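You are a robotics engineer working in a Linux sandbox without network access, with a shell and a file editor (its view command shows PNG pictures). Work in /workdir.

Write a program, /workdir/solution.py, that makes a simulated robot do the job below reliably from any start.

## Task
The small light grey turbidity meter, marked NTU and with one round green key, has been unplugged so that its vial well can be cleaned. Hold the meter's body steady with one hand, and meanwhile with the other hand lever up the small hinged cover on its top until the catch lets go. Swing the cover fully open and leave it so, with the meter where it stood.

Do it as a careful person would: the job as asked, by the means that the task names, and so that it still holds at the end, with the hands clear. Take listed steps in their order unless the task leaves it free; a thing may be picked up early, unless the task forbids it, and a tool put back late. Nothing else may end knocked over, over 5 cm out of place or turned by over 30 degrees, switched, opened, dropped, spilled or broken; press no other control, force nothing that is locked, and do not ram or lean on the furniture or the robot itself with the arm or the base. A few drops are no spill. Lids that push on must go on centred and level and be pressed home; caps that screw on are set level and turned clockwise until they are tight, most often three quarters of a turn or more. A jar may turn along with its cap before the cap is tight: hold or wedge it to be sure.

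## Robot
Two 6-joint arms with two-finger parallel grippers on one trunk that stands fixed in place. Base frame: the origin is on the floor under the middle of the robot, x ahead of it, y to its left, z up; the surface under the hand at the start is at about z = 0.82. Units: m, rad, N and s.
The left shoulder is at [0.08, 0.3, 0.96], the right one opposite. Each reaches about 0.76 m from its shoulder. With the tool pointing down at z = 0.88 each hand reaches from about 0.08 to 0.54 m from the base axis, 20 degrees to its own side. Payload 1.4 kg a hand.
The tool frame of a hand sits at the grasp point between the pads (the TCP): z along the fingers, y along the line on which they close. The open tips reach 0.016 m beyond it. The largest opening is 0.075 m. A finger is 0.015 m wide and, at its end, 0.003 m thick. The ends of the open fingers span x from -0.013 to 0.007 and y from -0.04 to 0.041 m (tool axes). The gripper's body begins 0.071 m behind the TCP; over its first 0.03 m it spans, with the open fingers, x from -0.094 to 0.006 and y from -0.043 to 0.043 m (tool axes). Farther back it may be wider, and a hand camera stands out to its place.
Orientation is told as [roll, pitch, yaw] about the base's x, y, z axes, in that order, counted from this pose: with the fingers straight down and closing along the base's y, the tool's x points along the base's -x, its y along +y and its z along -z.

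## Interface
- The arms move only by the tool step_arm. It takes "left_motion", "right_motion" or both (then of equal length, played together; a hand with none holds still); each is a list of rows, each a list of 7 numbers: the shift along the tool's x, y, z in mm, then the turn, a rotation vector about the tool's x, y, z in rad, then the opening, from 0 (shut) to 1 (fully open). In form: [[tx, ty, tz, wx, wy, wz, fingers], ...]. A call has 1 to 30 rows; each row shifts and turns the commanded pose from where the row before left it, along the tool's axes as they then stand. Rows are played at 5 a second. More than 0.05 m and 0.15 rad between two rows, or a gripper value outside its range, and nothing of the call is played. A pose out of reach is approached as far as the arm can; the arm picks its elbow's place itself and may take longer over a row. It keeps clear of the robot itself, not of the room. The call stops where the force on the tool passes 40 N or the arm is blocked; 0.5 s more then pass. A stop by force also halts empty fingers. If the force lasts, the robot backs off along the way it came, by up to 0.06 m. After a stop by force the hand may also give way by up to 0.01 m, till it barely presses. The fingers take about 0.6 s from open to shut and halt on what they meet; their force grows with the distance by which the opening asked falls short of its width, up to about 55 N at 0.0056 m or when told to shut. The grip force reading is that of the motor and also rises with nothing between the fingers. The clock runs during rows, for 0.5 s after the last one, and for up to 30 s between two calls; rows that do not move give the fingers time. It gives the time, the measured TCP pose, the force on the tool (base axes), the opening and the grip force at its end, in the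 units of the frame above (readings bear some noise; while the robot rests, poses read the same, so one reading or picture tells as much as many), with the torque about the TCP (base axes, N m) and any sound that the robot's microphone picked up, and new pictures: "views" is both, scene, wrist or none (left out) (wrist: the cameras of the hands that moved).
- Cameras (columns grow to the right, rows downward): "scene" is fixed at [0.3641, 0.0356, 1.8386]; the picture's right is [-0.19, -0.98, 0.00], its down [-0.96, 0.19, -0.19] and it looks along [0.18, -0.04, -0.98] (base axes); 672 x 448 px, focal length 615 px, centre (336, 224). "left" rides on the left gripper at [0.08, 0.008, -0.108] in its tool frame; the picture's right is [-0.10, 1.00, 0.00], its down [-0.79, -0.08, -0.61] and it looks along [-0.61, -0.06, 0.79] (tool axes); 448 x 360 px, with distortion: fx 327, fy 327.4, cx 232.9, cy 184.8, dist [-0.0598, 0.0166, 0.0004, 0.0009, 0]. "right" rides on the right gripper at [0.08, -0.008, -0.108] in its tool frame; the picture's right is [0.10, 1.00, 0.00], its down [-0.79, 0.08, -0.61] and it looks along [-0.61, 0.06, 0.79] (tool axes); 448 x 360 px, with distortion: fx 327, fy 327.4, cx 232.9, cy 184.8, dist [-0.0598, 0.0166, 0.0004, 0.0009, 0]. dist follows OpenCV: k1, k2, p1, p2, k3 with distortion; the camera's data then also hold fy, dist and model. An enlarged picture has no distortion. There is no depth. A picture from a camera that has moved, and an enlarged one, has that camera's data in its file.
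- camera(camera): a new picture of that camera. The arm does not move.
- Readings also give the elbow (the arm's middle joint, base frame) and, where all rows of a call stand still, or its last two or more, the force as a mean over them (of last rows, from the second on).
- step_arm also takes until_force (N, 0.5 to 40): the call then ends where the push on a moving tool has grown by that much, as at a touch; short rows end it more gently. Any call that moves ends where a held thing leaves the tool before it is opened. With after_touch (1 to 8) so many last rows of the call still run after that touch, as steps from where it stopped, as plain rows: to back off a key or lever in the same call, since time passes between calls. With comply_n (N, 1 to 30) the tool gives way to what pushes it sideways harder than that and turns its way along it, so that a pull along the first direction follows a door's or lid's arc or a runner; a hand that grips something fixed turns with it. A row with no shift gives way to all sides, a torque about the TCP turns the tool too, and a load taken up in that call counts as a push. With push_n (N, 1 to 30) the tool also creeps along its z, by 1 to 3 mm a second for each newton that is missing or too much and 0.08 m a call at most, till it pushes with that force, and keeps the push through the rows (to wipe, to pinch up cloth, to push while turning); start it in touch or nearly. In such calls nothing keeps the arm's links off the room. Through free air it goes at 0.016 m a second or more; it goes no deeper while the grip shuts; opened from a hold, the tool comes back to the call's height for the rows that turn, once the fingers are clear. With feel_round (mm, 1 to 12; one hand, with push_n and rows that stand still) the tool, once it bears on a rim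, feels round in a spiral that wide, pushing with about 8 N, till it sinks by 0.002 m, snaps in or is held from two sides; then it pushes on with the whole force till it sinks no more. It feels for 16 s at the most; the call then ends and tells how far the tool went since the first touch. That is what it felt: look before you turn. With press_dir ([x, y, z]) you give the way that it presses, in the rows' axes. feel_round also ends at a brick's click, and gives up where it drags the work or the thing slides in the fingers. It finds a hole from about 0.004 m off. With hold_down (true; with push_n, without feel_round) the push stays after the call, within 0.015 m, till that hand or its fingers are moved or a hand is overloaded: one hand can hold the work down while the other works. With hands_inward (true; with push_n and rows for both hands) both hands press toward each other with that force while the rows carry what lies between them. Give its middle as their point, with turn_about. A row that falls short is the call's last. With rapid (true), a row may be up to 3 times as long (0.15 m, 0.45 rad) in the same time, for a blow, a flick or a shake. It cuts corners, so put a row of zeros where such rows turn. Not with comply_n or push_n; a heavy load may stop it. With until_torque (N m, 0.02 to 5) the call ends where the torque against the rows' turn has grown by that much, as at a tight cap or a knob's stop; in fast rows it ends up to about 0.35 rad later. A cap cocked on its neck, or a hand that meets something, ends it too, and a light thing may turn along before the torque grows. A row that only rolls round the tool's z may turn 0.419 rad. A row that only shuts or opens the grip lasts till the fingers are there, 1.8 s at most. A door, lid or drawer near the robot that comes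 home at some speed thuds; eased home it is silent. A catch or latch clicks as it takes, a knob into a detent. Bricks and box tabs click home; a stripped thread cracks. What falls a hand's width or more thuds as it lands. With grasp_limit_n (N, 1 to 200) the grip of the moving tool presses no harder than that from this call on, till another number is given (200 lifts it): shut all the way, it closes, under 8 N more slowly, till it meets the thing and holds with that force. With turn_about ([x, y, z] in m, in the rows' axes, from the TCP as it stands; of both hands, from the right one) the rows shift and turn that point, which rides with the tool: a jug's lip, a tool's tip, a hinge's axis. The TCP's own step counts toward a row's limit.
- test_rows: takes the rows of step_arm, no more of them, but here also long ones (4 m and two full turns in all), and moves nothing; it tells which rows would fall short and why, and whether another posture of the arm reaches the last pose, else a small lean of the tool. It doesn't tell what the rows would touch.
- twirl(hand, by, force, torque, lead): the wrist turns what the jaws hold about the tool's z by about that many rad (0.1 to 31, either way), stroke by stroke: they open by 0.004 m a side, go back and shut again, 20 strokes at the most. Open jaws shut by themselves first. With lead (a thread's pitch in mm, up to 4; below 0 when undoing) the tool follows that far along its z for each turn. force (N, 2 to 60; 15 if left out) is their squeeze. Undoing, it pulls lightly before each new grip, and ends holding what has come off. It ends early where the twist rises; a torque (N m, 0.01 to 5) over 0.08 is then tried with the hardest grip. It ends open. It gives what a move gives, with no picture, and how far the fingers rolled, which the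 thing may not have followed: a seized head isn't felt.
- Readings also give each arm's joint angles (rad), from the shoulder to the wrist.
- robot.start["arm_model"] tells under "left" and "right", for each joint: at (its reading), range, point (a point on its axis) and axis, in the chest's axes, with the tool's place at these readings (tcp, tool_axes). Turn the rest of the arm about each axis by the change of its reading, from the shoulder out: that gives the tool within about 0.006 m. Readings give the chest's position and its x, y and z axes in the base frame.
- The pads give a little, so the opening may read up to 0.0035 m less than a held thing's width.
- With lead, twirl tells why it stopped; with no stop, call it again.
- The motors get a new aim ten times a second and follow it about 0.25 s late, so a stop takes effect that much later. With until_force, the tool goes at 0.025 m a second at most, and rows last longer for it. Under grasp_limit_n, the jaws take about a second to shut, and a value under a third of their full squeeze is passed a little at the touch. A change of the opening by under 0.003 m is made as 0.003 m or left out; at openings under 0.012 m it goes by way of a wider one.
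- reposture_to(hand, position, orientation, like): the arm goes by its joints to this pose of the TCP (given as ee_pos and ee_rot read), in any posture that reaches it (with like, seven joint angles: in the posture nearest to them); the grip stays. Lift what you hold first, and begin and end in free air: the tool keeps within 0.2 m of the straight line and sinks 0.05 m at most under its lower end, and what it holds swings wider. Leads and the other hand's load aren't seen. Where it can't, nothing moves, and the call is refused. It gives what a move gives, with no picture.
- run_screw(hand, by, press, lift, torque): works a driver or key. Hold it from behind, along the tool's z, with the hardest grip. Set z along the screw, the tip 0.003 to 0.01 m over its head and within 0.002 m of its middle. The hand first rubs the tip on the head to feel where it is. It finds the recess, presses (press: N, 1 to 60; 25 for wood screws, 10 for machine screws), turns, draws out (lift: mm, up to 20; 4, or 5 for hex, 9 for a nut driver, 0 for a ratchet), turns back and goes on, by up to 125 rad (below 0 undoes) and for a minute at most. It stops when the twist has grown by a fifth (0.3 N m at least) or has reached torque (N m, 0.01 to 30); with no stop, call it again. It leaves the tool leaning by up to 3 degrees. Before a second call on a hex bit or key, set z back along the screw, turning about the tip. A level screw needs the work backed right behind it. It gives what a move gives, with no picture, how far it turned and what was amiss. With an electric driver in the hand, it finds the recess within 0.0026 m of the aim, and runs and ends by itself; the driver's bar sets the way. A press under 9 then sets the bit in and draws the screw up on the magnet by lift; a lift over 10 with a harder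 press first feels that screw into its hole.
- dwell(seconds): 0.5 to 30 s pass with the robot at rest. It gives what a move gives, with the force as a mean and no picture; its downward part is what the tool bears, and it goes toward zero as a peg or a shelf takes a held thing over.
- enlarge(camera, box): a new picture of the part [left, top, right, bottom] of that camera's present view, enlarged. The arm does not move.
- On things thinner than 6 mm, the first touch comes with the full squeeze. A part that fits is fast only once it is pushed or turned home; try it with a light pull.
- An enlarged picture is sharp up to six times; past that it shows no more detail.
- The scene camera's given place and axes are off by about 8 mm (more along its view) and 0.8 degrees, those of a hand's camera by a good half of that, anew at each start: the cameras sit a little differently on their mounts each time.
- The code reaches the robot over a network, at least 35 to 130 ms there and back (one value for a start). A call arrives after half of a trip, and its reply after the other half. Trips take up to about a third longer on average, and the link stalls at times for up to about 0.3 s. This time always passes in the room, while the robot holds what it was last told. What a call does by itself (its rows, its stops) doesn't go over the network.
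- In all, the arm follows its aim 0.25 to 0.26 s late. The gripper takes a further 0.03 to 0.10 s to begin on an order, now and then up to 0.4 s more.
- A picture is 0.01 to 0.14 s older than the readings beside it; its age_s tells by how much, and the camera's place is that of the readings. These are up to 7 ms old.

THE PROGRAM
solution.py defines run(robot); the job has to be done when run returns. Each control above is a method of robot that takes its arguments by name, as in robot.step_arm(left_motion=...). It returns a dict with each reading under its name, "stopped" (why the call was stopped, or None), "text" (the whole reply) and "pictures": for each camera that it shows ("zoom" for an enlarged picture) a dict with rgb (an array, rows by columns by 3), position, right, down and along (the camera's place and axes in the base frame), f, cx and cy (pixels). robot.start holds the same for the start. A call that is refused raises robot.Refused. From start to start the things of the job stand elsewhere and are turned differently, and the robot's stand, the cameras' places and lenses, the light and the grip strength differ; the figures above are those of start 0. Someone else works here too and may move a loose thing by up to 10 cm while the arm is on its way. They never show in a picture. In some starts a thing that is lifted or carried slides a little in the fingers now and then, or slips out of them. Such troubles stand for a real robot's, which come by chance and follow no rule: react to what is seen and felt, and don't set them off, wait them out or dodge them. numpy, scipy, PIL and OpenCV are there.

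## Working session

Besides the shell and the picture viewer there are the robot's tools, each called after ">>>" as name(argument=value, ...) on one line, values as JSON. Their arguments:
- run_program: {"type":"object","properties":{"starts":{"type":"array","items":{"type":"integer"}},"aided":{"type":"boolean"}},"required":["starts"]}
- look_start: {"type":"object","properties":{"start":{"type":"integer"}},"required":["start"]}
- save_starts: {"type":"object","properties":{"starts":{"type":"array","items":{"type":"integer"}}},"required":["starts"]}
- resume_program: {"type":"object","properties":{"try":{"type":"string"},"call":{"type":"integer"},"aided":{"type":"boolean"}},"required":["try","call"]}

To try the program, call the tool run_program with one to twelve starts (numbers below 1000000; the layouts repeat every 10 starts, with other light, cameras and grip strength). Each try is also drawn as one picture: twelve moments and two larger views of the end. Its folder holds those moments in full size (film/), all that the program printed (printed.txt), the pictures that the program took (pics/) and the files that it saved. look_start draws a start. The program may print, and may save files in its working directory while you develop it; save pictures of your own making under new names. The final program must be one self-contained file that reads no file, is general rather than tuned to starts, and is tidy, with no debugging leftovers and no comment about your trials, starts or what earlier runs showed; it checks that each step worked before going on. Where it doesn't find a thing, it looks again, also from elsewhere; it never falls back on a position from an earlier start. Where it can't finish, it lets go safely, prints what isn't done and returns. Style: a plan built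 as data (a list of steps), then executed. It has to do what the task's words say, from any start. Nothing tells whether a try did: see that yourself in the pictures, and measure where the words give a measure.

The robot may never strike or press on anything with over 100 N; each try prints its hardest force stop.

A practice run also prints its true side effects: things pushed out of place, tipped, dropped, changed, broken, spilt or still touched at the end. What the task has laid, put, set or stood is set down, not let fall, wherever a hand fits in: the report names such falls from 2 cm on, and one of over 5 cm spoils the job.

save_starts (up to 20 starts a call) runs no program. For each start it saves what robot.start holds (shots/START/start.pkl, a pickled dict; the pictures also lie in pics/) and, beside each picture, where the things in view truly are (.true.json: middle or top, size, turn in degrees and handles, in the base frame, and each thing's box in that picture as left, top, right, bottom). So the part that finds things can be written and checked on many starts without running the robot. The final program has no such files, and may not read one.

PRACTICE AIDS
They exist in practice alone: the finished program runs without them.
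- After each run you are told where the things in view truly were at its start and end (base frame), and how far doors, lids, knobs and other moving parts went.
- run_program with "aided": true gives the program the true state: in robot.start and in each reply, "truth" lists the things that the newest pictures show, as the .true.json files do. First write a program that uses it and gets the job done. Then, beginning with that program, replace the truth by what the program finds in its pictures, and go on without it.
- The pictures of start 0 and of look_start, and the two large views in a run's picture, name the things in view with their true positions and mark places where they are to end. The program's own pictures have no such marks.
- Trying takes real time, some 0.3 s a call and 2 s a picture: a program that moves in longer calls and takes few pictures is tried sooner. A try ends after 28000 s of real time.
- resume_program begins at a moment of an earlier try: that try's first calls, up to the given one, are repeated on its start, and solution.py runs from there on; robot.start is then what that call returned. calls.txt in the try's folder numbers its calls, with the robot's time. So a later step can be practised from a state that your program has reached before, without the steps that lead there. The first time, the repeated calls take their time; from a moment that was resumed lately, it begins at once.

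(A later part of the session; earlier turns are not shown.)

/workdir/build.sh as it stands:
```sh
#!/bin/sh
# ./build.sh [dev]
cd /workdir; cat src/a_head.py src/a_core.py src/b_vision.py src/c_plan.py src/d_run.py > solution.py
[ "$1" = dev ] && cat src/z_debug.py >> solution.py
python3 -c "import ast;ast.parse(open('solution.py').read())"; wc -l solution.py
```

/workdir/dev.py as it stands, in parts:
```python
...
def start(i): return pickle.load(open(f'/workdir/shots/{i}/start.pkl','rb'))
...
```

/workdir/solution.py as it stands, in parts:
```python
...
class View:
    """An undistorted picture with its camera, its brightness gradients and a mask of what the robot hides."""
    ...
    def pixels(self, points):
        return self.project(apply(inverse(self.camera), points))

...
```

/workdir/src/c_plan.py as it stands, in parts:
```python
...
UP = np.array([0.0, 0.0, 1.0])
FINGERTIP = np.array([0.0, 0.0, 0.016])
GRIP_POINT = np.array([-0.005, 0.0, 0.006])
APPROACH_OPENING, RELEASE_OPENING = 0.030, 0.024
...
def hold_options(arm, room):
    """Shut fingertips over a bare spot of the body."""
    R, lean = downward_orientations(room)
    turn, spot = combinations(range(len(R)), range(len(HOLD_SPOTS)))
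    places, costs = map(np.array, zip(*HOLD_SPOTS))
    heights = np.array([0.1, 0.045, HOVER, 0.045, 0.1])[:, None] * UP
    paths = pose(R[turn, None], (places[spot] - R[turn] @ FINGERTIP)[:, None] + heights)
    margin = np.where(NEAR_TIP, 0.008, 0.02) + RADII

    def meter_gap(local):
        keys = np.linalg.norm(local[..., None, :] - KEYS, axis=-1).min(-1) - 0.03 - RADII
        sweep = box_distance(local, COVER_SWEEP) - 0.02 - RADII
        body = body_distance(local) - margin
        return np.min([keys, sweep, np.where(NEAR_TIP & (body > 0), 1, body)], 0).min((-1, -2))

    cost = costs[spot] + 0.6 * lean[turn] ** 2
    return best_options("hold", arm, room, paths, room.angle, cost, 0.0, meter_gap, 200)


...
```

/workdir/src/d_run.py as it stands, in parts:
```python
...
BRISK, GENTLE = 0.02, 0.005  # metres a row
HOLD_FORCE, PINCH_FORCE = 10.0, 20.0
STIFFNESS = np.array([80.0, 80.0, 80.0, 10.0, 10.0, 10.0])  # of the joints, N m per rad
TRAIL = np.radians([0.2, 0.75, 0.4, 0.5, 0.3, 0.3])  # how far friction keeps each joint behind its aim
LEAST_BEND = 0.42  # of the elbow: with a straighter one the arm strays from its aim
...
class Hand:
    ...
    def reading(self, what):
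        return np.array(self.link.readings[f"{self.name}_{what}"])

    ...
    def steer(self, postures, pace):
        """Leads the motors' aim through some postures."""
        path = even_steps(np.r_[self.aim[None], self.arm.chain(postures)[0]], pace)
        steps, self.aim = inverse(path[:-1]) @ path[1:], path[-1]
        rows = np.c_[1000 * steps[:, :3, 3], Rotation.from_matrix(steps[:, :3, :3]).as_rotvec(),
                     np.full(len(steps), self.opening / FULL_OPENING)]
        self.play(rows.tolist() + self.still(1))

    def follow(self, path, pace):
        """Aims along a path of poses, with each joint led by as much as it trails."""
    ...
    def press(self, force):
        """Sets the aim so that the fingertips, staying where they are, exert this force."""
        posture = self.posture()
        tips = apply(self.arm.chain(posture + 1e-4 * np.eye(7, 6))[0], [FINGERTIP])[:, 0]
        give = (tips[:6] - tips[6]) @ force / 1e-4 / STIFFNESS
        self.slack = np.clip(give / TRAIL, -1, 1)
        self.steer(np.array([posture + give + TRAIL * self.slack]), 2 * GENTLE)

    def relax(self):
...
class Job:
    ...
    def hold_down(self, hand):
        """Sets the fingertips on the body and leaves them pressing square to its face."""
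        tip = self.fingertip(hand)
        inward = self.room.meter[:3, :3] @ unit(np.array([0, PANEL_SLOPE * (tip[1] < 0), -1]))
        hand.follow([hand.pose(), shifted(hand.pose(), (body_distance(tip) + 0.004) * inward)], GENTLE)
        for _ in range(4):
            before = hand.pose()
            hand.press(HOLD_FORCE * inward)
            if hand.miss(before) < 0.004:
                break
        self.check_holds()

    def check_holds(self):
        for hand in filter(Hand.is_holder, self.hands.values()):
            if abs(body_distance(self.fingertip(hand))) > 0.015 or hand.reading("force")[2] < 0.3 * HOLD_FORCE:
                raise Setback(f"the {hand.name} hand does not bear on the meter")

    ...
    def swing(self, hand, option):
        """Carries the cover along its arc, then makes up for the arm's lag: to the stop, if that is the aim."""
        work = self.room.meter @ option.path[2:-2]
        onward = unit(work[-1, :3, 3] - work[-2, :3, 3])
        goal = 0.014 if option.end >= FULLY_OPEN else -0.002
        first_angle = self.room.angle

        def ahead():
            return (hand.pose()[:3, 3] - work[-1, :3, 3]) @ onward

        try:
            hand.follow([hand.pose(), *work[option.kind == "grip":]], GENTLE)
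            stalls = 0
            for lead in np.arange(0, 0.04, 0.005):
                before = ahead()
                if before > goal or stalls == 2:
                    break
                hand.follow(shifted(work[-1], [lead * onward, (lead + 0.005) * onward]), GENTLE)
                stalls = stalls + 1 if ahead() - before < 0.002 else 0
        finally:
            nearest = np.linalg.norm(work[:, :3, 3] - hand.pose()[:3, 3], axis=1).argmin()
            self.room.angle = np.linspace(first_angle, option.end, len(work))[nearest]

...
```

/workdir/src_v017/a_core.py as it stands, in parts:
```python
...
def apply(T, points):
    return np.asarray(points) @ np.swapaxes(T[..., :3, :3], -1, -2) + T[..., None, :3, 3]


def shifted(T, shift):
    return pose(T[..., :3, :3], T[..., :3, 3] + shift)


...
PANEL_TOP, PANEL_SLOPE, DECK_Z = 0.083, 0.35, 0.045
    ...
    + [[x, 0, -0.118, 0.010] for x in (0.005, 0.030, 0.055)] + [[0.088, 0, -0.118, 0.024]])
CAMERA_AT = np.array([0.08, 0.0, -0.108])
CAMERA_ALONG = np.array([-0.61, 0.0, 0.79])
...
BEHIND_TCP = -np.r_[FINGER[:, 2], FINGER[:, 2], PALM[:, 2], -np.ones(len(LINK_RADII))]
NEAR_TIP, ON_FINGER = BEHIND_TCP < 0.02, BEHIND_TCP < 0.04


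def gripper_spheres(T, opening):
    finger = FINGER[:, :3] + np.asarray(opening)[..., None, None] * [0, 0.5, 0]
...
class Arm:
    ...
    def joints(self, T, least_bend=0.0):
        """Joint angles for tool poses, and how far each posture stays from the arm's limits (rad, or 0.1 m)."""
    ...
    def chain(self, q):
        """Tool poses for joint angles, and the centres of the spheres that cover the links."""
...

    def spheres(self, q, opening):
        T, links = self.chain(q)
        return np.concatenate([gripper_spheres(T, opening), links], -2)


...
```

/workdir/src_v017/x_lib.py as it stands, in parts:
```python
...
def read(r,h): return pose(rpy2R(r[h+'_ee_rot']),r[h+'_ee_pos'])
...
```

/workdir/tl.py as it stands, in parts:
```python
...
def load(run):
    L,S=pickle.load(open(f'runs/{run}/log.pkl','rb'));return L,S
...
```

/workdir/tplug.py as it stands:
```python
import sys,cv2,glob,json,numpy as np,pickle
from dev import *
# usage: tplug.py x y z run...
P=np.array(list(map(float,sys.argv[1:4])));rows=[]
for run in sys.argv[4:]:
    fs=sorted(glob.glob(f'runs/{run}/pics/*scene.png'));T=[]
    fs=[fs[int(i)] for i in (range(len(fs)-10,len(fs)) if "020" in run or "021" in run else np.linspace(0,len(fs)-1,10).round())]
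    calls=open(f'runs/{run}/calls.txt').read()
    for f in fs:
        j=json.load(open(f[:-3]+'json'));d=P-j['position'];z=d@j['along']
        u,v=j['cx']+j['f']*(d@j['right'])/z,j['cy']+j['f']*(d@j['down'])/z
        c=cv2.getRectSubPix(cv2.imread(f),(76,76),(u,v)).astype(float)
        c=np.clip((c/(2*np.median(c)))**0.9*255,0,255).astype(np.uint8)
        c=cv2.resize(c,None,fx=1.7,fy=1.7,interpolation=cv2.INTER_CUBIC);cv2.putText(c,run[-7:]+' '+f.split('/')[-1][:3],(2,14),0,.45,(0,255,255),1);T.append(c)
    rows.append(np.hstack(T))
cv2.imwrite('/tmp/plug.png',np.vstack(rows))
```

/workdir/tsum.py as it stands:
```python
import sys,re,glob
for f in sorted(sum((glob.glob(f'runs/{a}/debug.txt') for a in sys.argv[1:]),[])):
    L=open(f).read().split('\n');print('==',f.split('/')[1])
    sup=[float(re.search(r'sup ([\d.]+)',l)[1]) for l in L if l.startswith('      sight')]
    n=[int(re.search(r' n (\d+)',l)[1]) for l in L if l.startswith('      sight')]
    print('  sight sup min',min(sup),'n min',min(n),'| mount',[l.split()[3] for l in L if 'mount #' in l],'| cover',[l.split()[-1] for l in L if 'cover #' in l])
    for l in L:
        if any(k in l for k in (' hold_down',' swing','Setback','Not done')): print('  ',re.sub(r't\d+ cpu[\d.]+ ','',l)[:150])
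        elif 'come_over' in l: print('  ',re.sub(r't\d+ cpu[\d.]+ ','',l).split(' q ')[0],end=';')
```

```bash
cd /workdir && ./build.sh; grep PLUG runs/021_start38/debug.txt; sed -n '/ pinch /,$p' runs/021_start38/debug.txt | grep -v PLUG | cut -c1-170
```

```text
1379 solution.py
PLUG #29 t63 hold_down left_ [0.839, 0.051, 0.841] 15 [[0.618, 0.143], [0.637, 0.242], [0.703, 0.198]] -0.0
PLUG #43 t94 pinch right [0.839, 0.051, 0.841] 15 [[0.618, 0.143], [0.637, 0.242], [0.703, 0.198]] 0.2
PLUG #45 t102 swing right [0.839, 0.051, 0.841] 15 [[0.618, 0.143], [0.637, 0.242], [0.703, 0.198]] 83.4
PLUG #46 t103 swing right [0.839, 0.051, 0.841] 15 [[0.618, 0.143], [0.637, 0.242], [0.703, 0.198]] 86.6
PLUG #47 t105 swing right [0.839, 0.051, 0.841] 15 [[0.618, 0.143], [0.637, 0.242], [0.703, 0.198]] 90.0
PLUG #48 t106 swing right [0.839, 0.05, 0.841] 17 [[0.618, 0.143], [0.637, 0.242], [0.703, 0.197]] 90.0
PLUG #49 t108 swing right [0.839, 0.05, 0.841] 17 [[0.617, 0.141], [0.637, 0.24], [0.703, 0.195]] 90.0
PLUG #63 t138 rest left_ None None [[0.617, 0.141], [0.637, 0.24], [0.703, 0.195]] 90.0
 44 t95 cpu0.1 pinch right w 0.0086 F [5.3 4.9 0. ] holdF [ 2.3  2.9 11.2] angle 0
        follow #45 right want [-65.  -95.1  -0.9] miss [1.5 1.8 6.8] 1.6deg F [ 7.   4.5 -2.1]
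        follow #46 right want [-3.7 -5.1 -9.9] miss [2.  2.1 7. ] 2.0deg F [ 6.1  5.2 -1.8]
        follow #47 right want [ -4.2  -5.3 -10.1] miss [2.1 2.2 7. ] 1.8deg F [ 6.7  6.7 -2.1]
        follow #48 right want [ -4.2  -5.5 -10.1] miss [ 3.5  5.3 10.3] 2.0deg F [ 9.2  8.9 -1.9]
        follow #49 right want [ -5.7  -8.5 -13.5] miss [ 4.   7.2 13.1] 3.0deg F [11.2  9.8 -2.3]
 49 t108 cpu0.2 swing right w 0.0086 F [11.2  9.8 -2.3] holdF [ 2.9  1.7 11.5] angle 90
 49 t108 cpu0.0 check_pinch right w 0.0086 F [11.2  9.8 -2.3] holdF [ 2.9  1.7 11.5] angle 90
        press #50 right [0. 0. 0.] moved [-0.2  1.1  0.2] lead [ 0.2 -1.1 -0.2] F [ 1.1  2.1 -1.9]
        follow #52 right want [-1.8 -2.  -2.8] miss [0.1 0.2 0.7] 0.3deg F [ 3.1  1.9 -0.8]
        follow #53 right want [-7.9 -3.8  1.8] miss [-2.   1.  -0.7] 0.6deg F [ 2.7  1.8 -3. ]
        follow #54 right want [-5.9 -4.6  3.3] miss [ 1.6 -0.8  1.8] 0.7deg F [ 3.3  2.8 -1.6]
        follow #55 right want [-12.1  -4.    1.6] miss [ 1.2 -1.3  0.5] 0.3deg F [ 4.6  1.9 -1.1]
        follow #56 right want [-9.8 -2.6 32.7] miss [-1.1  0.8 -1.1] 0.3deg F [ 0.   0.2 -4.3]
 56 t119 cpu0.3 withdraw right 
        follow #57 right want [-146.5 -220.7   16.1] miss [-0.7 -3.4  0.9] 0.3deg F [0.5 1.9 0.4]
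        press #58 left [0. 0. 0.] moved [2.9 1.5 5.2] lead [-2.9 -1.5 -5.2] F [-2.6  0.2  0.1]
        follow #59 left want [-0.5  0.1  9.9] miss [-3.6  0.7 -1.1] 0.4deg F [ 0.3  0.1 -3.1]
        follow #60 left want [ 3.2 -0.6 11. ] miss [ 1.2 -1.1  1.6] 0.2deg F [-1.4  0.2 -1.8]
        follow #61 left want [-1.8  1.2 11.6] miss [-0.2  1.3 -1.3] 0.2deg F [ 0.1 -0.8 -2.4]
        follow #62 left want [ 0.2 -1.3 56.3] miss [-0.7 -1.4  0.2] 0.3deg F [-2.4  0.7 -3.7]
 62 t134 cpu0.2 withdraw left 
        follow #63 left want [-238.1   88.6   29.7] miss [1.1 0.5 4.1] 0.8deg F [ 1.9 -0.7  3.2]
 64 t138 cpu0.2 look_for_dispenser  
      search #65 n 698 sup 0.81 at [0.61  0.136] 145.7
      cover #66 n 698 sup 0.86 angle 90.3
 66 t138 cpu4.9 survey  meter [0.61  0.136] 145.7 angle 90.0 disp (array([ 0.614, -0.161]), 180) TRUE [0.617, 0.141, 0.862] lid 90.0
The cover is fully open and the hands are clear.
```

```bash
cd /workdir && python tplug.py .8486 .0384 .845 021_start38 015_start38; tail -22 runs/021_start38/calls.txt | tr '\n' ';'; ls runs/021_start38/pics/*scene.png | tail -10 | xargs -n1 basename | tr '\n' ' '
```

```text
109 124.1 s camera;110 126.9 s step_arm;111 127.0 s enlarge;112 127.1 s camera;113 128.5 s step_arm;114 128.6 s enlarge;115 128.8 s camera;116 130.0 s step_arm;117 130.1 s enlarge;118 130.2 s camera;119 131.4 s step_arm;120 131.5 s enlarge;121 131.6 s camera;122 133.7 s step_arm;123 133.8 s enlarge;124 133.9 s camera;125 137.7 s step_arm;126 137.8 s enlarge;127 137.9 s camera;128 138.1 s camera;129 138.4 s camera;130 142.4 s enlarge;114_scene.png 117_scene.png 120_scene.png 123_scene.png 126_scene.png 129_scene.png 132_scene.png 135_scene.png 136_scene.png 137_scene.png 
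```

View /tmp/plug.png

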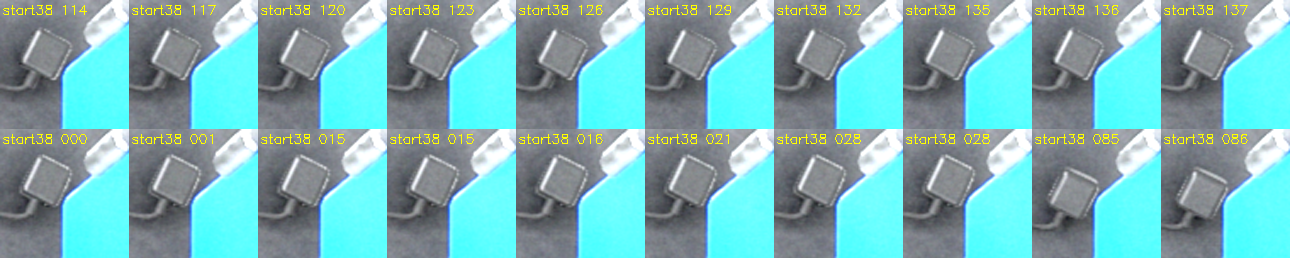

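```bash
cd /workdir && python - <<'E'
import re,glob,pickle,numpy as np
out=[]
for f in sorted(glob.glob('runs/0[12]*/debug.txt')):
    for l in open(f):
        m=re.search(r'press #(\d+) (\w+) \[(.*?)\] moved \[(.*?)\] lead \[(.*?)\] F \[(.*?)\]',l)
        if m and float(m[3].split()[2])!=0:
            out.append((np.linalg.norm(np.array(m[5].split(),float)).round(),np.linalg.norm(np.array(m[4].split(),float)).round(),f.split('/')[1],m[1]))
out.sort();print([int(o[0]) for o in out]);print(out[-5:])
L,_=pickle.load(open('runs/018_start58/log.pkl','rb'))
c=L[29];R=np.array(c[1]['left_motion']);print(R.round(2)[[0,-2,-1]],len(R),R[:,:6].sum(0).round(2));print(c[2]['text'][:400]);print(L[28][2]['left_joint angles'],c[2]['left_joint angles'])
E
python - <<'E'
import re,glob,numpy as np
# swing end sequences for 90-degree strokes
for f in sorted(glob.glob('/workdir/runs/01[4578]_*/debug.txt')):
    L=open(f).read().split('\n')
    for i,l in enumerate(L):
        if ' swing ' in l and 'angle 90' in l:
            j=i-1;seq=[]
            while L[j].startswith('        follow') or L[j].startswith('      #'):
                m=re.search(r'want \[(.*?)\] miss \[(.*?)\] .* F \[(.*?)\]',L[j]);j-=1
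                if m: seq.insert(0,[np.array(x.split(),float) for x in m.groups()])
            d=seq[0][0].copy();d[2]=0;d/=np.linalg.norm(d)
            print(f.split('/')[3],'grip' if 'w 0.00'in l and float(re.search(r' w ([\d.]+)',l)[1])>.004 else 'push',f'miss0 {seq[0][1]@d:.1f} F{-seq[0][2]@d:.0f} |',' '.join(f'{(s[0]+s[1])@d:.1f}/F{-s[2]@d:.0f}' for s in seq[1:]))
E
```

```text
[43, 44, 45, 46, 49, 50, 53, 54, 54, 54, 56, 56, 57, 58, 61, 61, 61, 62, 62, 62, 64, 64, 65, 66, 66, 67, 67, 68, 68, 68, 69, 70, 71, 71, 72, 72, 72, 72, 74, 75, 76, 77, 80, 83, 84, 84, 84, 87, 88, 88, 89, 90, 91, 91, 91, 92, 92, 93, 94, 95, 98, 101]
[(np.float64(93.0), np.float64(0.0), '020_start58', '31'), (np.float64(94.0), np.float64(0.0), '015_start38', '30'), (np.float64(95.0), np.float64(1.0), '021_start38', '31'), (np.float64(98.0), np.float64(5.0), '015_start39', '30'), (np.float64(101.0), np.float64(0.0), '015_start39', '31')]
[[-0.28  9.41  0.6  -0.03 -0.    0.    0.  ]
 [ 0.1   8.81  3.38 -0.03 -0.    0.    0.  ]
 [ 0.    0.    0.    0.    0.    0.    0.  ]] 12 [-9.6000e-01  1.0088e+02  2.2040e+01 -3.3000e-01 -0.0000e+00  4.0000e-02]
time_s: 64.0
left_ee_pos: [0.6018, 0.2712, 0.9002]
left_ee_rot: [-0.803, 0.136, 1.7]
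left_force: [-0.2, 1.3, 0.2]
left_wrist_torque: [-0.03, -0.11, 0.08]
left_width: 0.0
left_gripper_force: 42.8
left_joint angles: [-0.035, 0.501, 0.0, 1.861, -0.031, 1.545, 1.735]
left_elbow: [0.2071, 0.3051, 1.1919]
right_ee_pos: [0.3276, -0.2327, 1.0252]
right_ee_rot: [-0.007, -1.007, 0.264]
right_force: [0.0, 0.
[-0.035, 0.503, 0.0, 1.854, 0.01, 1.543, 1.719] [-0.035, 0.501, 0.0, 1.861, -0.031, 1.545, 1.735]
014_start21 push miss0 -0.1 F7 | 1.8/F9 0.2/F10
014_start22 push miss0 -1.6 F4 | 4.4/F5 2.1/F9 1.8/F-0 -7.7/F-8
014_start24 grip miss0 -3.4 F3 | 3.0/F6 0.8/F11 2.0/F14
014_start25 push miss0 -1.2 F4 | 2.7/F6 0.4/F7 0.2/F7
014_start26 push miss0 -1.3 F7 | 3.2/F6 2.5/F9 -0.2/F5 0.4/F3
014_start27 grip miss0 -6.1 F4 | 3.6/F6 0.7/F12 0.2/F13
015_start113 grip miss0 -4.5 F2 | 4.1/F2 4.3/F2 1.0/F5 0.5/F8
015_start31 push miss0 -1.4 F8 | 2.3/F11 -0.3/F10 -0.1/F12
015_start32 push miss0 -0.9 F6 | 1.8/F9 0.3/F8
015_start36 push miss0 -4.5 F7 | 5.1/F9 -0.1/F10 0.2/F11
015_start38 grip miss0 -5.1 F4 | 2.4/F7 4.5/F7 3.7/F5 4.0/F7 0.9/F12 1.7/F14
015_start39 push miss0 -3.2 F5 | 5.6/F4 6.0/F4 2.4/F5 0.4/F5 0.7/F7
017_start40 grip miss0 -6.7 F2 | 3.9/F4 1.5/F5 0.4/F6
017_start41 push miss0 -1.1 F7 | 0.5/F9 -0.0/F12
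017_start43 grip miss0 -6.5 F2 | 3.2/F3 3.4/F2 4.7/F1 0.5/F3 0.7/F5
017_start45 push miss0 -1.7 F4 | 3.5/F5 0.4/F7 0.5/F8
017_start47 grip miss0 -3.5 F1 | 3.4/F1 2.1/F1 0.6/F3 0.4/F6
017_start49 push miss0 -1.7 F5 | 5.8/F3 2.1/F4 0.3/F8
018_start50 grip miss0 -7.6 F3 | 1.5/F2 5.1/F2 5.8/F3 2.1/F3 0.3/F3 0.4/F5
018_start51 push miss0 -3.0 F6 | 4.1/F9 0.2/F11 0.2/F12
018_start53 grip miss0 -6.7 F3 | 2.3/F4 4.3/F4 3.7/F4 0.5/F6 0.6/F8
018_start54 grip miss0 -10.4 F3 | 2.8/F7 3.4/F6 3.8/F6 4.5/F5 1.9/F7 0.3/F10 0.2/F11
018_start57 grip miss0 -4.7 F5 | 2.4/F5 0.4/F8 0.2/F11
018_start58 grip miss0 -2.8 F2 | 3.0/F4 3.2/F4 3.0/F6 1.1/F10 0.8/F13
```

```bash
cd /workdir && cat > edit.py <<'E'
def sub(path, pairs):
    s = open(path).read()
    for a, b in pairs:
        assert s.count(a) == 1, (path, a, s.count(a))
        s = s.replace(a, b)
    open(path, 'w').write(s)
E
python - <<'E'
from edit import sub
sub('src/a_core.py', [
('''CAMERA_AT = np''', '''FINGERTIP = np.array([0.0, 0.0, 0.016])
CAMERA_AT = np'''),
('''NEAR_TIP, ON_FINGER = BEHIND_TCP < 0.02, BEHIND_TCP < 0.04
''', '''NEAR_TIP, ON_FINGER = BEHIND_TCP < 0.02, BEHIND_TCP < 0.04
STIFFNESS = np.array([80.0, 80.0, 80.0, 10.0, 10.0, 10.0])  # of the joints, N m per rad
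MOST_LEAD = 0.07  # an aim much farther beyond the fingertips counts as a blocked arm
'''),
('''    def spheres(self, q, opening):
        T, links''', '''    def give(self, q, force):
        """How far the soft joints yield to a force at the fingertips, and the share of it that the arm can exert."""
        tips = apply(self.chain(q[..., None, :] + 1e-4 * np.eye(7, 6))[0], [FINGERTIP])[..., 0, :]
        levers = (tips[..., :6, :] - tips[..., 6:, :]) / 1e-4
        angles = levers @ force / STIFFNESS
        lead = np.linalg.norm((angles[..., None] * levers).sum(-2), axis=-1)
        return angles, MOST_LEAD / np.maximum(lead, MOST_LEAD)

    def spheres(self, q, opening):
        T, links'''),
])
sub('src/c_plan.py', [
('''FINGERTIP = np.array([0.0, 0.0, 0.016])
''', '''HOLD_FORCE, PINCH_FORCE = 14.0, 20.0
'''),
('''    cost = costs[spot] + 0.6 * lean[turn] ** 2
''', '''    firmness = arm.give(arm.joints(room.meter @ paths[:, 2])[0], HOLD_FORCE * UP)[1]
    cost = costs[spot] + 0.3 * lean[turn] ** 2 + 2 * (1 - firmness)
'''),
])
sub('src/d_run.py', [
('''HOLD_FORCE, PINCH_FORCE = 10.0, 20.0
STIFFNESS = np.array([80.0, 80.0, 80.0, 10.0, 10.0, 10.0])  # of the joints, N m per rad
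''', ''),
('''        """Sets the aim so that the fingertips, staying where they are, exert this force."""
        posture = self.posture()
        tips = apply(self.arm.chain(posture + 1e-4 * np.eye(7, 6))[0], [FINGERTIP])[:, 0]
        give = (tips[:6] - tips[6]) @ force / 1e-4 / STIFFNESS
        self.slack = np.clip(give / TRAIL, -1, 1)
        self.steer(np.array([posture + give + TRAIL * self.slack]), 2 * GENTLE)
''', '''        """Sets the aim so that the fingertips, staying where they are, exert as much as they can of this force."""
        posture = self.posture()
        give, share = self.arm.give(posture, force)
        self.slack = np.clip(give / TRAIL, -1, 1)
        self.steer(np.array([posture + share * give + TRAIL * self.slack]), 2 * GENTLE)
'''),
('''        """Sets the fingertips on the body and leaves them pressing square to its face."""
''', '''        """Sets the fingertips on the body and leaves them pressing, between straight down and square to its face."""
'''),
('np.array([0, PANEL_SLOPE * (tip[1] < 0), -1])', 'np.array([0, PANEL_SLOPE / 2 * (tip[1] < 0), -1])'),
('hand.reading("force")[2] < 0.3 * HOLD_FORCE', 'hand.reading("force")[2] < 3'),
('''            stalls = 0
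            for lead in np.arange(0, 0.04, 0.005):
                before = ahead()
                if before > goal or stalls == 2:
                    break
                hand.follow(shifted(work[-1], [lead * onward, (lead + 0.005) * onward]), GENTLE)
                stalls = stalls + 1 if ahead() - before < 0.002 else 0
''', '''            before = -np.inf
            for lead in np.arange(0, 0.04, 0.005):
                stalled = ahead() > -0.005 and ahead() - before < 0.0018
                if stalled or ahead() > goal:
                    break
                before = ahead()
                hand.follow(shifted(work[-1], [lead * onward, (lead + 0.005) * onward]), GENTLE)
'''),
])
E
python - <<'E'
import re,glob,numpy as np
# position (ahead) at each catch-up step, to place the stall window
for f in sorted(glob.glob('/workdir/runs/01[14578]_*/debug.txt')):
    L=open(f).read().split('\n')
    for i,l in enumerate(L):
        if ' swing ' in l and 'angle 90' in l:
            j=i-1;seq=[]
            while L[j].startswith('        follow') or L[j].startswith('      #'):
                m=re.search(r'want \[(.*?)\] miss \[(.*?)\] .* F \[(.*?)\]',L[j]);j-=1
                if m: seq.insert(0,[np.array(x.split(),float) for x in m.groups()])
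            d=seq[1][1]*0+seq[0][0];d[2]=0;d/=np.linalg.norm(d)
            pos=np.cumsum([seq[0][1]@d]+[(s[0]+s[1])@d for s in seq[1:]])
            print(f.split('/')[3][-8:],'g' if float(re.search(r' w ([\d.]+)',l)[1])>.004 else 'p',pos.round(0).astype(int).tolist(),end='; ')
E
```

```text
1_start0 g [-10, -5, -3, 1, 5, 5, 6]; 1_start8 g [-4, -1, 1, 5, 6, 8]; 1_start9 p [-2, 3, 7, 8, 8]; _start21 p [0, 2, 2]; _start22 p [-2, 3, 5, 7, -1]; _start24 g [-3, 0, 0, 2]; _start25 p [-1, 1, 2, 2]; _start26 p [-1, 2, 5, 4, 5]; _start27 g [-6, -3, -2, -2]; start113 g [-4, 0, 4, 5, 5]; _start31 p [-1, 1, 1, 0]; _start32 p [-1, 1, 1]; _start36 p [-5, 1, 0, 1]; _start38 g [-5, -3, 2, 6, 10, 10, 12]; _start39 p [-3, 2, 8, 11, 11, 12]; _start40 g [-7, -3, -1, -1]; _start41 p [-1, -1, -1]; _start43 g [-6, -3, 0, 5, 5, 6]; _start45 p [-2, 2, 2, 3]; _start47 g [-3, 0, 2, 3, 3]; _start49 p [-2, 4, 6, 6]; _start50 g [-8, -6, -1, 5, 7, 7, 8]; _start51 p [-3, 1, 1, 2]; _start53 g [-7, -4, 0, 4, 4, 5]; _start54 g [-10, -8, -4, 0, 4, 6, 6, 7]; _start57 g [-5, -2, -2, -2]; _start58 g [-3, 0, 3, 6, 8, 8]; 
```

```bash
cd /workdir && python - <<'E'
from edit import sub
sub('src/d_run.py', [
('''            before = -np.inf
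            for lead in np.arange(0, 0.04, 0.005):
                stalled = ahead() > -0.005 and ahead() - before < 0.0018
                if stalled or ahead() > goal:
                    break
                before = ahead()
                hand.follow(shifted(work[-1], [lead * onward, (lead + 0.005) * onward]), GENTLE)
''', '''            gains = [np.inf]
            for lead in np.arange(0, 0.04, 0.005):
                before = ahead()
                at_stop = max(gains[-2:]) < 0.002 or (gains[-1] < 0.0013 and before > -0.005)
                if at_stop or before > goal:
                    break
                hand.follow(shifted(work[-1], [lead * onward, (lead + 0.005) * onward]), GENTLE)
                gains.append(ahead() - before)
'''),
])
E
cat > src/f_plugend.py <<'E'

_run1 = run
def run(robot):
    v = View(robot.start['pictures']['scene'])
    def plug():
        for P in ([0.839, 0.051, 0.841], [0.5, 0.228, 0.85], [0.645, -0.007, 0.842]):
            u = v.pixels(np.array([P]))[0]
            if (u > 30).all() and (u < v.size - 30).all():
                for x in robot.enlarge(camera='scene', box=[int(u[0] - 30), int(u[1] - 20), int(u[0] + 30), int(u[1] + 20)]).get('truth') or []:
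                    if 'plug' in x['name']: return x['centre'], x.get('tilt')
    a = plug(); _run1(robot); print('plug', a, '->', plug())
E
./build.sh dev && cat src/f_plugend.py >> solution.py
```

```text
1474 solution.py
```

>>> run_program(starts=[38,58,68,39], aided=true)

```text
start 38: the program ran to its end; ended at 144 s after 81 calls; force stops 0; side effects: none; picture: runs/022_start38/film.png
truly, at the start (base frame, m): turbidity meter middle [0.618, 0.143, 0.862], turned 146.0 degrees; turbidity meter lid middle [0.586, 0.096, 0.933], turned to -0.0 degrees (shut 0.0, open 90.0); cuvette middle [0.38, 0.294, 0.849], turned -89.0 degrees; cuvette middle [0.38, 0.32, 0.849], turned -113.0 degrees; extraction flask middle [0.36, -0.26, 0.873], turned -90.0 degrees; cuvette rack middle [0.38, 0.32, 0.831], turned -90.0 degrees; cuvette middle [0.38, 0.347, 0.849], turned -113.0 degrees; cuvette middle [0.38, 0.373, 0.849], turned -84.0 degrees; bottle-top dispenser middle [0.586, -0.16, 0.97], turned -90.0 degrees; turbidity meter read key middle [0.637, 0.242, 0.874], slid to -0.0 (shut 0.0, open 0.002); spectrophotometer wavelength dial middle [0.568, 0.525, 0.953], turned to 0.0 degrees (shut 0.0, open 270.0); bottle-top dispenser volume dial middle [0.62, -0.198, 1.063], turned to 90.0 degrees (shut 0.0, open 180.0); turbidity meter power key middle [0.703, 0.198, 0.874], slid to -0.0 (shut 0.0, open 0.002); spectrophotometer power key middle [0.647, 0.5, 0.97], slid to -0.0 (shut 0.0, open 0.002); bottle-top dispenser plunger middle [0.62, -0.16, 1.165], slid to -0.0 (shut 0.0, open 0.035); bench centrifuge middle [0.656, -0.5, 0.93], turned -90.0 degrees
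truly, at the end (base frame, m): turbidity meter middle [0.617, 0.14, 0.862], turned 145.0 degrees; turbidity meter lid middle [0.547, 0.041, 0.949], turned to 90.0 degrees (shut 0.0, open 90.0); cuvette middle [0.38, 0.294, 0.849], turned -89.0 degrees; cuvette middle [0.38, 0.32, 0.849], turned -113.0 degrees; cuvette middle [0.38, 0.347, 0.849], turned -113.0 degrees; cuvette middle [0.38, 0.373, 0.849], turned -84.0 degrees; cuvette rack middle [0.38, 0.32, 0.831], turned -90.0 degrees; bottle-top dispenser volume dial middle [0.62, -0.198, 1.063], turned to 90.0 degrees (shut 0.0, open 180.0); bottle-top dispenser middle [0.586, -0.16, 0.97], turned -90.0 degrees; spectrophotometer wavelength dial middle [0.568, 0.525, 0.953], turned to 0.0 degrees (shut 0.0, open 270.0); bottle-top dispenser plunger middle [0.62, -0.16, 1.165], slid to -0.0 (shut 0.0, open 0.035); turbidity meter read key middle [0.637, 0.239, 0.874], slid to -0.0 (shut 0.0, open 0.002); spectrophotometer power key middle [0.647, 0.5, 0.97], slid to -0.0 (shut 0.0, open 0.002); turbidity meter power key middle [0.703, 0.193, 0.874], slid to -0.0 (shut 0.0, open 0.002); bench centrifuge middle [0.656, -0.5, 0.93], turned -90.0 degrees
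truly, parts that move: turbidity meter lid turns from 0 (shut) to 90 (open) degrees: -0 at the start, -0 to 90 on the way, 90 at the end; turbidity meter read key slides from 0 (shut) to 2 (open) mm: -0 at the start, -0 to -0 on the way, -0 at the end; spectrophotometer wavelength dial turns from 0 (shut) to 270 (open) degrees: 0 at the start, 0 to 0 on the way, 0 at the end; bottle-top dispenser volume dial turns from 0 (shut) to 180 (open) degrees: 90 at the start, 90 to 90 on the way, 90 at the end; turbidity meter power key slides from 0 (shut) to 2 (open) mm: -0 at the start, -0 to -0 on the way, -0 at the end; spectrophotometer power key slides from 0 (shut) to 2 (open) mm: -0 at the start, -0 to -0 on the way, -0 at the end; bottle-top dispenser plunger slides from 0 (shut) to 35 (open) mm: -0 at the start, -0 to -0 on the way, -0 at the end
The cover is fully open and the hands are clear.
plug None -> None

start 58: the program ran to its end; ended at 136 s after 78 calls; force stops 0; side effects: none; picture: runs/022_start58/film.png
truly, at the start (base frame, m): turbidity meter middle [0.618, 0.143, 0.862], turned 146.0 degrees; turbidity meter lid middle [0.586, 0.096, 0.933], turned to -0.0 degrees (shut 0.0, open 90.0); cuvette middle [0.38, 0.294, 0.849], turned -89.0 degrees; cuvette middle [0.38, 0.32, 0.849], turned -113.0 degrees; extraction flask middle [0.36, -0.26, 0.873], turned -90.0 degrees; cuvette middle [0.38, 0.347, 0.849], turned -113.0 degrees; cuvette rack middle [0.38, 0.32, 0.831], turned -90.0 degrees; cuvette middle [0.38, 0.373, 0.849], turned -84.0 degrees; bottle-top dispenser middle [0.586, -0.16, 0.97], turned -90.0 degrees; turbidity meter read key middle [0.637, 0.242, 0.874], slid to -0.0 (shut 0.0, open 0.002);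 turbidity meter power key middle [0.703, 0.198, 0.874], slid to -0.0 (shut 0.0, open 0.002); spectrophotometer power key middle [0.647, 0.5, 0.97], slid to -0.0 (shut 0.0, open 0.002); bottle-top dispenser plunger middle [0.62, -0.16, 1.165], slid to -0.0 (shut 0.0, open 0.035); bench centrifuge middle [0.656, -0.5, 0.93], turned -90.0 degrees; turbidity meter cord middle [0.685, 0.023, 0.832]
truly, at the end (base frame, m): turbidity meter middle [0.617, 0.141, 0.862], turned 146.0 degrees; turbidity meter lid middle [0.549, 0.042, 0.949], turned to 90.0 degrees (shut 0.0, open 90.0); cuvette middle [0.38, 0.294, 0.849], turned -89.0 degrees; cuvette middle [0.38, 0.32, 0.849], turned -113.0 degrees; cuvette middle [0.38, 0.347, 0.849], turned -113.0 degrees; extraction flask middle [0.36, -0.26, 0.873], turned -90.0 degrees; cuvette middle [0.38, 0.373, 0.849], turned -84.0 degrees; cuvette rack middle [0.38, 0.32, 0.831], turned -90.0 degrees; bottle-top dispenser middle [0.586, -0.16, 0.97], turned -90.0 degrees; bottle-top dispenser plunger middle [0.62, -0.16, 1.165], slid to -0.0 (shut 0.0, open 0.035); turbidity meter read key middle [0.637, 0.241, 0.874], slid to -0.0 (shut 0.0, open 0.002); spectrophotometer power key middle [0.647, 0.5, 0.97], slid to -0.0 (shut 0.0, open 0.002); turbidity meter power key middle [0.703, 0.195, 0.874], slid to -0.0 (shut 0.0, open 0.002); bench centrifuge middle [0.656, -0.5, 0.93], turned -90.0 degrees
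truly, parts that move: turbidity meter lid turns from 0 (shut) to 90 (open) degrees: -0 at the start, -0 to 90 on the way, 90 at the end; turbidity meter read key slides from 0 (shut) to 2 (open) mm: -0 at the start, -0 to -0 on the way, -0 at the end; turbidity meter power key slides from 0 (shut) to 2 (open) mm: -0 at the start, -0 to -0 on the way, -0 at the end; spectrophotometer power key slides from 0 (shut) to 2 (open) mm: -0 at the start, -0 to -0 on the way, -0 at the end; bottle-top dispenser plunger slides from 0 (shut) to 35 (open) mm: -0 at the start, -0 to -0 on the way, -0 at the end; spectrophotometer wavelength dial turns from 0 (shut) to 270 (open) degrees: 0 at the start, 0 to 0 on the way, 0 at the end; bottle-top dispenser volume dial turns from 0 (shut) to 180 (open) degrees: 90 at the start, 90 to 90 on the way, 90 at the end
The cover is fully open and the hands are clear.
plug None -> None

start 68: the program ran to its end; ended at 140 s after 78 calls; force stops 0; side effects: none; picture: runs/022_start68/film.png
truly, at the start (base frame, m): turbidity meter middle [0.618, 0.143, 0.862], turned 146.0 degrees; turbidity meter lid middle [0.586, 0.096, 0.933], turned to -0.0 degrees (shut 0.0, open 90.0); cuvette middle [0.38, 0.294, 0.849], turned -89.0 degrees; cuvette middle [0.38, 0.32, 0.849], turned -113.0 degrees; extraction flask middle [0.36, -0.26, 0.873], turned -90.0 degrees; cuvette rack middle [0.38, 0.32, 0.831], turned -90.0 degrees; cuvette middle [0.38, 0.347, 0.849], turned -113.0 degrees; cuvette middle [0.38, 0.373, 0.849], turned -84.0 degrees; bottle-top dispenser middle [0.586, -0.16, 0.97], turned -90.0 degrees; turbidity meter read key middle [0.637, 0.242, 0.874], slid to -0.0 (shut 0.0, open 0.002);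 centrifuge cupboard left drawer middle [0.491, -0.3, 0.67], slid to 0.0 (shut 0.0, open 0.39); spectrophotometer wavelength dial middle [0.568, 0.525, 0.953], turned to 0.0 degrees (shut 0.0, open 270.0); bottle-top dispenser volume dial middle [0.62, -0.198, 1.063], turned to 90.0 degrees (shut 0.0, open 180.0); photometry cupboard right drawer middle [0.491, 0.1, 0.67], slid to 0.0 (shut 0.0, open 0.39); photometry cupboard left drawer middle [0.491, 0.5, 0.67], slid to 0.0 (shut 0.0, open 0.39); turbidity meter power key middle [0.703, 0.198, 0.874], slid to -0.0 (shut 0.0, open 0.002)
truly, at the end (base frame, m): turbidity meter middle [0.618, 0.142, 0.862], turned 146.0 degrees; turbidity meter lid middle [0.549, 0.042, 0.949], turned to 90.0 degrees (shut 0.0, open 90.0); cuvette middle [0.38, 0.294, 0.849], turned -89.0 degrees; cuvette middle [0.38, 0.32, 0.849], turned -113.0 degrees; cuvette middle [0.38, 0.347, 0.849], turned -113.0 degrees; extraction flask middle [0.36, -0.26, 0.873], turned -90.0 degrees; cuvette middle [0.38, 0.373, 0.849], turned -84.0 degrees; cuvette rack middle [0.38, 0.32, 0.831], turned -90.0 degrees; bottle-top dispenser volume dial middle [0.62, -0.198, 1.063], turned to 90.0 degrees (shut 0.0, open 180.0); bottle-top dispenser middle [0.586, -0.16, 0.97], turned -90.0 degrees; spectrophotometer wavelength dial middle [0.568, 0.525, 0.953], turned to 0.0 degrees (shut 0.0, open 270.0); bottle-top dispenser plunger middle [0.62, -0.16, 1.165], slid to -0.0 (shut 0.0, open 0.035); turbidity meter read key middle [0.637, 0.241, 0.874], slid to -0.0 (shut 0.0, open 0.002); spectrophotometer power key middle [0.647, 0.5, 0.97], slid to -0.0 (shut 0.0, open 0.002); turbidity meter power key middle [0.703, 0.196, 0.874], slid to -0.0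 (shut 0.0, open 0.002); centrifuge cupboard left drawer middle [0.491, -0.3, 0.67], slid to 0.0 (shut 0.0, open 0.39)
truly, parts that move: turbidity meter lid turns from 0 (shut) to 90 (open) degrees: -0 at the start, -0 to 90 on the way, 90 at the end; turbidity meter read key slides from 0 (shut) to 2 (open) mm: -0 at the start, -0 to -0 on the way, -0 at the end; centrifuge cupboard left drawer slides from 0 (shut) to 390 (open) mm: 0 at the start, 0 to 0 on the way, 0 at the end; spectrophotometer wavelength dial turns from 0 (shut) to 270 (open) degrees: 0 at the start, 0 to 0 on the way, 0 at the end; bottle-top dispenser volume dial turns from 0 (shut) to 180 (open) degrees: 90 at the start, 90 to 90 on the way, 90 at the end; photometry cupboard right drawer slides from 0 (shut) to 390 (open) mm: 0 at the start, 0 to 0 on the way, 0 at the end; photometry cupboard left drawer slides from 0 (shut) to 390 (open) mm: 0 at the start, 0 to 0 on the way, 0 at the end; turbidity meter power key slides from 0 (shut) to 2 (open) mm: -0 at the start, -0 to -0 on the way, -0 at the end
The cover is fully open and the hands are clear.
plug None -> None

start 39: the program ran to its end; ended at 221 s after 119 calls; force stops 0; side effects: none; picture: runs/022_start39/film.png
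truly, at the start (base frame, m): turbidity meter middle [0.613, 0.035, 0.862], turned -131.0 degrees; turbidity meter lid middle [0.656, -0.002, 0.933], turned to -0.0 degrees (shut 0.0, open 90.0); cuvette middle [0.38, 0.297, 0.849], turned -113.0 degrees; cuvette middle [0.38, 0.323, 0.849], turned -84.0 degrees; extraction flask middle [0.36, -0.31, 0.873], turned -90.0 degrees; cuvette middle [0.38, 0.27, 0.849], turned -113.0 degrees; cuvette rack middle [0.38, 0.27, 0.831], turned -90.0 degrees; cuvette middle [0.38, 0.244, 0.849], turned -89.0 degrees; bottle-top dispenser middle [0.586, -0.21, 0.97], turned -90.0 degrees; turbidity meter power key middle [0.57, 0.127, 0.874], slid to -0.0 (shut 0.0, open 0.002); spectrophotometer wavelength dial middle [0.568, 0.475, 0.953], turned to 0.0 degrees (shut 0.0, open 270.0); turbidity meter read key middle [0.517, 0.067, 0.874], slid to -0.0 (shut 0.0, open 0.002); bottle-top dispenser volume dial middle [0.62, -0.248, 1.063], turned to 90.0 degrees (shut 0.0, open 180.0); spectrophotometer power key middle [0.647, 0.45, 0.97], slid to -0.0 (shut 0.0, open 0.002); spectrophotometer read key middle [0.572, 0.56, 0.944], slid to -0.0 (shut 0.0, open 0.002); spectrophotometer zero key middle [0.572, 0.6, 0.944], slid to -0.0 (shut 0.0, open 0.002)
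truly, at the end (base frame, m): turbidity meter middle [0.613, 0.035, 0.862], turned -131.0 degrees; turbidity meter lid middle [0.704, -0.045, 0.949], turned to 90.0 degrees (shut 0.0, open 90.0); extraction flask middle [0.36, -0.31, 0.873], turned -90.0 degrees; cuvette middle [0.38, 0.323, 0.849], turned -84.0 degrees; cuvette middle [0.38, 0.297, 0.849], turned -113.0 degrees; cuvette middle [0.38, 0.27, 0.849], turned -113.0 degrees; cuvette middle [0.38, 0.244, 0.849], turned -89.0 degrees; cuvette rack middle [0.38, 0.27, 0.831], turned -90.0 degrees; spectrophotometer wavelength dial middle [0.568, 0.475, 0.953], turned to 0.0 degrees (shut 0.0, open 270.0); bottle-top dispenser volume dial middle [0.62, -0.248, 1.063], turned to 90.0 degrees (shut 0.0, open 180.0); bottle-top dispenser middle [0.586, -0.21, 0.97], turned -90.0 degrees; bottle-top dispenser plunger middle [0.62, -0.21, 1.165], slid to -0.0 (shut 0.0, open 0.035); turbidity meter power key middle [0.57, 0.127, 0.874], slid to -0.0 (shut 0.0, open 0.002); turbidity meter read key middle [0.517, 0.067, 0.874], slid to -0.0 (shut 0.0, open 0.002); spectrophotometer power key middle [0.647, 0.45, 0.97], slid to -0.0 (shut 0.0, open 0.002); spectrophotometer read key middle [0.572, 0.56, 0.944], slid to -0.0 (shut 0.0, open 0.002)
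truly, parts that move: turbidity meter lid turns from 0 (shut) to 90 (open) degrees: -0 at the start, -0 to 90 on the way, 90 at the end; turbidity meter power key slides from 0 (shut) to 2 (open) mm: -0 at the start, -0 to -0 on the way, -0 at the end; spectrophotometer wavelength dial turns from 0 (shut) to 270 (open) degrees: 0 at the start, 0 to 0 on the way, 0 at the end; turbidity meter read key slides from 0 (shut) to 2 (open) mm: -0 at the start, -0 to -0 on the way, -0 at the end; bottle-top dispenser volume dial turns from 0 (shut) to 180 (open) degrees: 90 at the start, 90 to 90 on the way, 90 at the end; spectrophotometer power key slides from 0 (shut) to 2 (open) mm: -0 at the start, -0 to -0 on the way, -0 at the end; spectrophotometer read key slides from 0 (shut) to 2 (open) mm: -0 at the start, -0 to -0 on the way, -0 at the end; spectrophotometer zero key slides from 0 (shut) to 2 (open) mm: -0 at the start, -0 to -0 on the way, -0 at the end
The cover is fully open and the hands are clear.
plug None -> None
```

```bash
cd /workdir && ./build.sh; python tsum.py '022_*'; grep -h "press #" runs/022_*/debug.txt | cut -c1-150
```

```text
1389 solution.py
== 022_start38
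  sight sup min 0.69 n min 283 | mount ['0.75', '0.81'] | cover ['-0.4', '90.4']
    17 come_over left hold end 0 cost 0.83;    33 hold_down left tip [ 0.069 -0.065  0.061] d [0.001] F [2.5 1.5 9.1]
    35 come_over right grip end 90 cost 2.59;    58 swing right w 0.0083 F [11.3 10.3 -0.9] holdF [1.7 2.  9.2] angle 90
== 022_start39
  sight sup min 0.67 n min 178 | mount ['0.77', '0.68'] | cover ['0.2', '37.3', '90.2']
    17 come_over right hold end 0 cost 1.89;    32 hold_down right tip [ 0.075 -0.101  0.051] d [0.003] F [-1.4  2.5  9.2]
    34 come_over left grip end 35 cost 6.70;    51 swing left w 0.0085 F [-7.9  4.1 -0.5] holdF [-0.8  2.   8.5] angle 35
    70 come_over left hold end 37 cost 1.39;    83 hold_down left tip [-0.077 -0.06   0.062] d [-0.] F [-4.1  1.2  9.8]
    84 come_over right push end 90 cost 1.11;    98 swing right w 0.0 F [-13.3  -3.5  -0.5] holdF [-2.7  0.9  9. ] angle 90
== 022_start58
  sight sup min 0.69 n min 246 | mount ['0.76', '0.76'] | cover ['0.2', '90.9']
    17 come_over left hold end 0 cost 0.85;    33 hold_down left tip [ 0.071 -0.066  0.06 ] d [-0.] F [5.8 2.1 8.7]
    35 come_over right grip end 90 cost 2.67;    55 swing right w 0.0085 F [ 9.   8.7 -0.9] holdF [2.6 2.6 9.6] angle 90
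== 022_start68
  sight sup min 0.66 n min 298 | mount ['0.77', '0.79'] | cover ['0.0', '90.4']
    17 come_over left hold end 0 cost 0.80;    31 hold_down left tip [ 0.074 -0.02   0.075] d [-0.001] F [ 0.   1.4 11.4]
    33 come_over right grip end 90 cost 2.47;    55 swing right w 0.0087 F [ 9.9  8.7 -1.4] holdF [ 0.2  0.7 10.7] angle 90
        press #30 left [ -1.345  -2.004 -13.79 ] moved [-0.9  5.9 -5.2] lead [-45.5  -6.6 -55. ] F [3.  1.8 8.2]
        press #31 left [ -1.345  -2.004 -13.79 ] moved [ 0.9  4.3 -1.6] lead [-48.   -5.5 -58.1] F [3.4 1.1 8.4]
        press #32 left [ -1.345  -2.004 -13.79 ] moved [ 1.4  4.6 -1.6] lead [-48.7  -6.2 -57.9] F [3.4 3.1 8.4]
        press #33 left [ -1.345  -2.004 -13.79 ] moved [ 1.3  5.4 -1.9] lead [-48.7  -7.5 -57.6] F [2.5 1.5 9.1]
        press #59 right [0. 0. 0.] moved [-0.6  1.1  0.3] lead [ 0.6 -1.1 -0.3] F [ 2.1  1.7 -1.2]
        press #67 left [0. 0. 0.] moved [2.8 2.3 3.9] lead [-2.8 -2.3 -3.9] F [-3.9 -0.3 -0.7]
        press #31 right [  1.804  -1.603 -13.79 ] moved [-1.9  2.  -3.5] lead [-26.  -35.3 -61.1] F [-2.6 -1.   7. ]
        press #32 right [  1.804  -1.603 -13.79 ] moved [-0.1  0.5 -0.1] lead [-27.9 -34.2 -64.3] F [-1.4  2.5  9.2]
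        press #52 left [0. 0. 0.] moved [ 0.2 -0.2  1.4] lead [-0.2  0.2 -1.4] F [ 6.1 -3.2  1.8]
        press #60 right [0. 0. 0.] moved [0.5 1.6 2.6] lead [-0.5 -1.6 -2.6] F [-2.1 -0.8 -0.4]
        press #83 left [  1.805  -1.602 -13.79 ] moved [-0.2  0.7 -3.4] lead [-32.1   6.5 -67.9] F [-4.1  1.2  9.8]
        press #99 right [0. 0. 0.] moved [-0.3  0.6  2. ] lead [ 0.3 -0.6 -2. ] F [-3.8 -1.9 -1.2]
        press #105 left [0. 0. 0.] moved [ 0.1 -0.4  4.2] lead [-0.1  0.4 -4.2] F [-3.2  0.   1. ]
        press #30 left [ -1.375  -1.983 -13.79 ] moved [-0.9  5.5 -5.1] lead [-45.7  -6.2 -54.8] F [3.6 1.5 8. ]
        press #31 left [ -1.375  -1.983 -13.79 ] moved [ 1.3  5.7 -2.1] lead [-48.6  -6.9 -57.2] F [ 3.5  2.2 10.3]
        press #32 left [ -1.375  -1.983 -13.79 ] moved [ 0.8  4.6 -1.6] lead [-48.4  -6.4 -57.5] F [3.2 2.  9.2]
        press #33 left [ -1.375  -1.983 -13.79 ] moved [ 1.5  5.4 -2.1] lead [-49.3  -8.  -56.8] F [5.8 2.1 8.7]
        press #56 right [0. 0. 0.] moved [ 0.3  0.4 -0.1] lead [-0.3 -0.4  0.1] F [1.7 2.  0.2]
        press #64 left [0. 0. 0.] moved [3.4 3.1 3.3] lead [-3.4 -3.1 -3.3] F [-2.7 -0.2  0.2]
        press #30 left [ -1.343  -2.005 -13.79 ] moved [-2.   0.5 -3.9] lead [-41.8   2.1 -58. ] F [-1.4  2.5  9.9]
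        press #31 left [ -1.343  -2.005 -13.79 ] moved [ 0.1  0.  -0.3] lead [-44.4   2.8 -61.2] F [ 0.   1.4 11.4]
        press #56 right [0. 0. 0.] moved [0.  0.8 0.5] lead [ 0.  -0.8 -0.5] F [ 1.8  2.2 -0.7]
        press #64 left [0. 0. 0.] moved [1.4 0.3 4.9] lead [-1.4 -0.3 -4.9] F [-3.  -0.5 -0.4]
```

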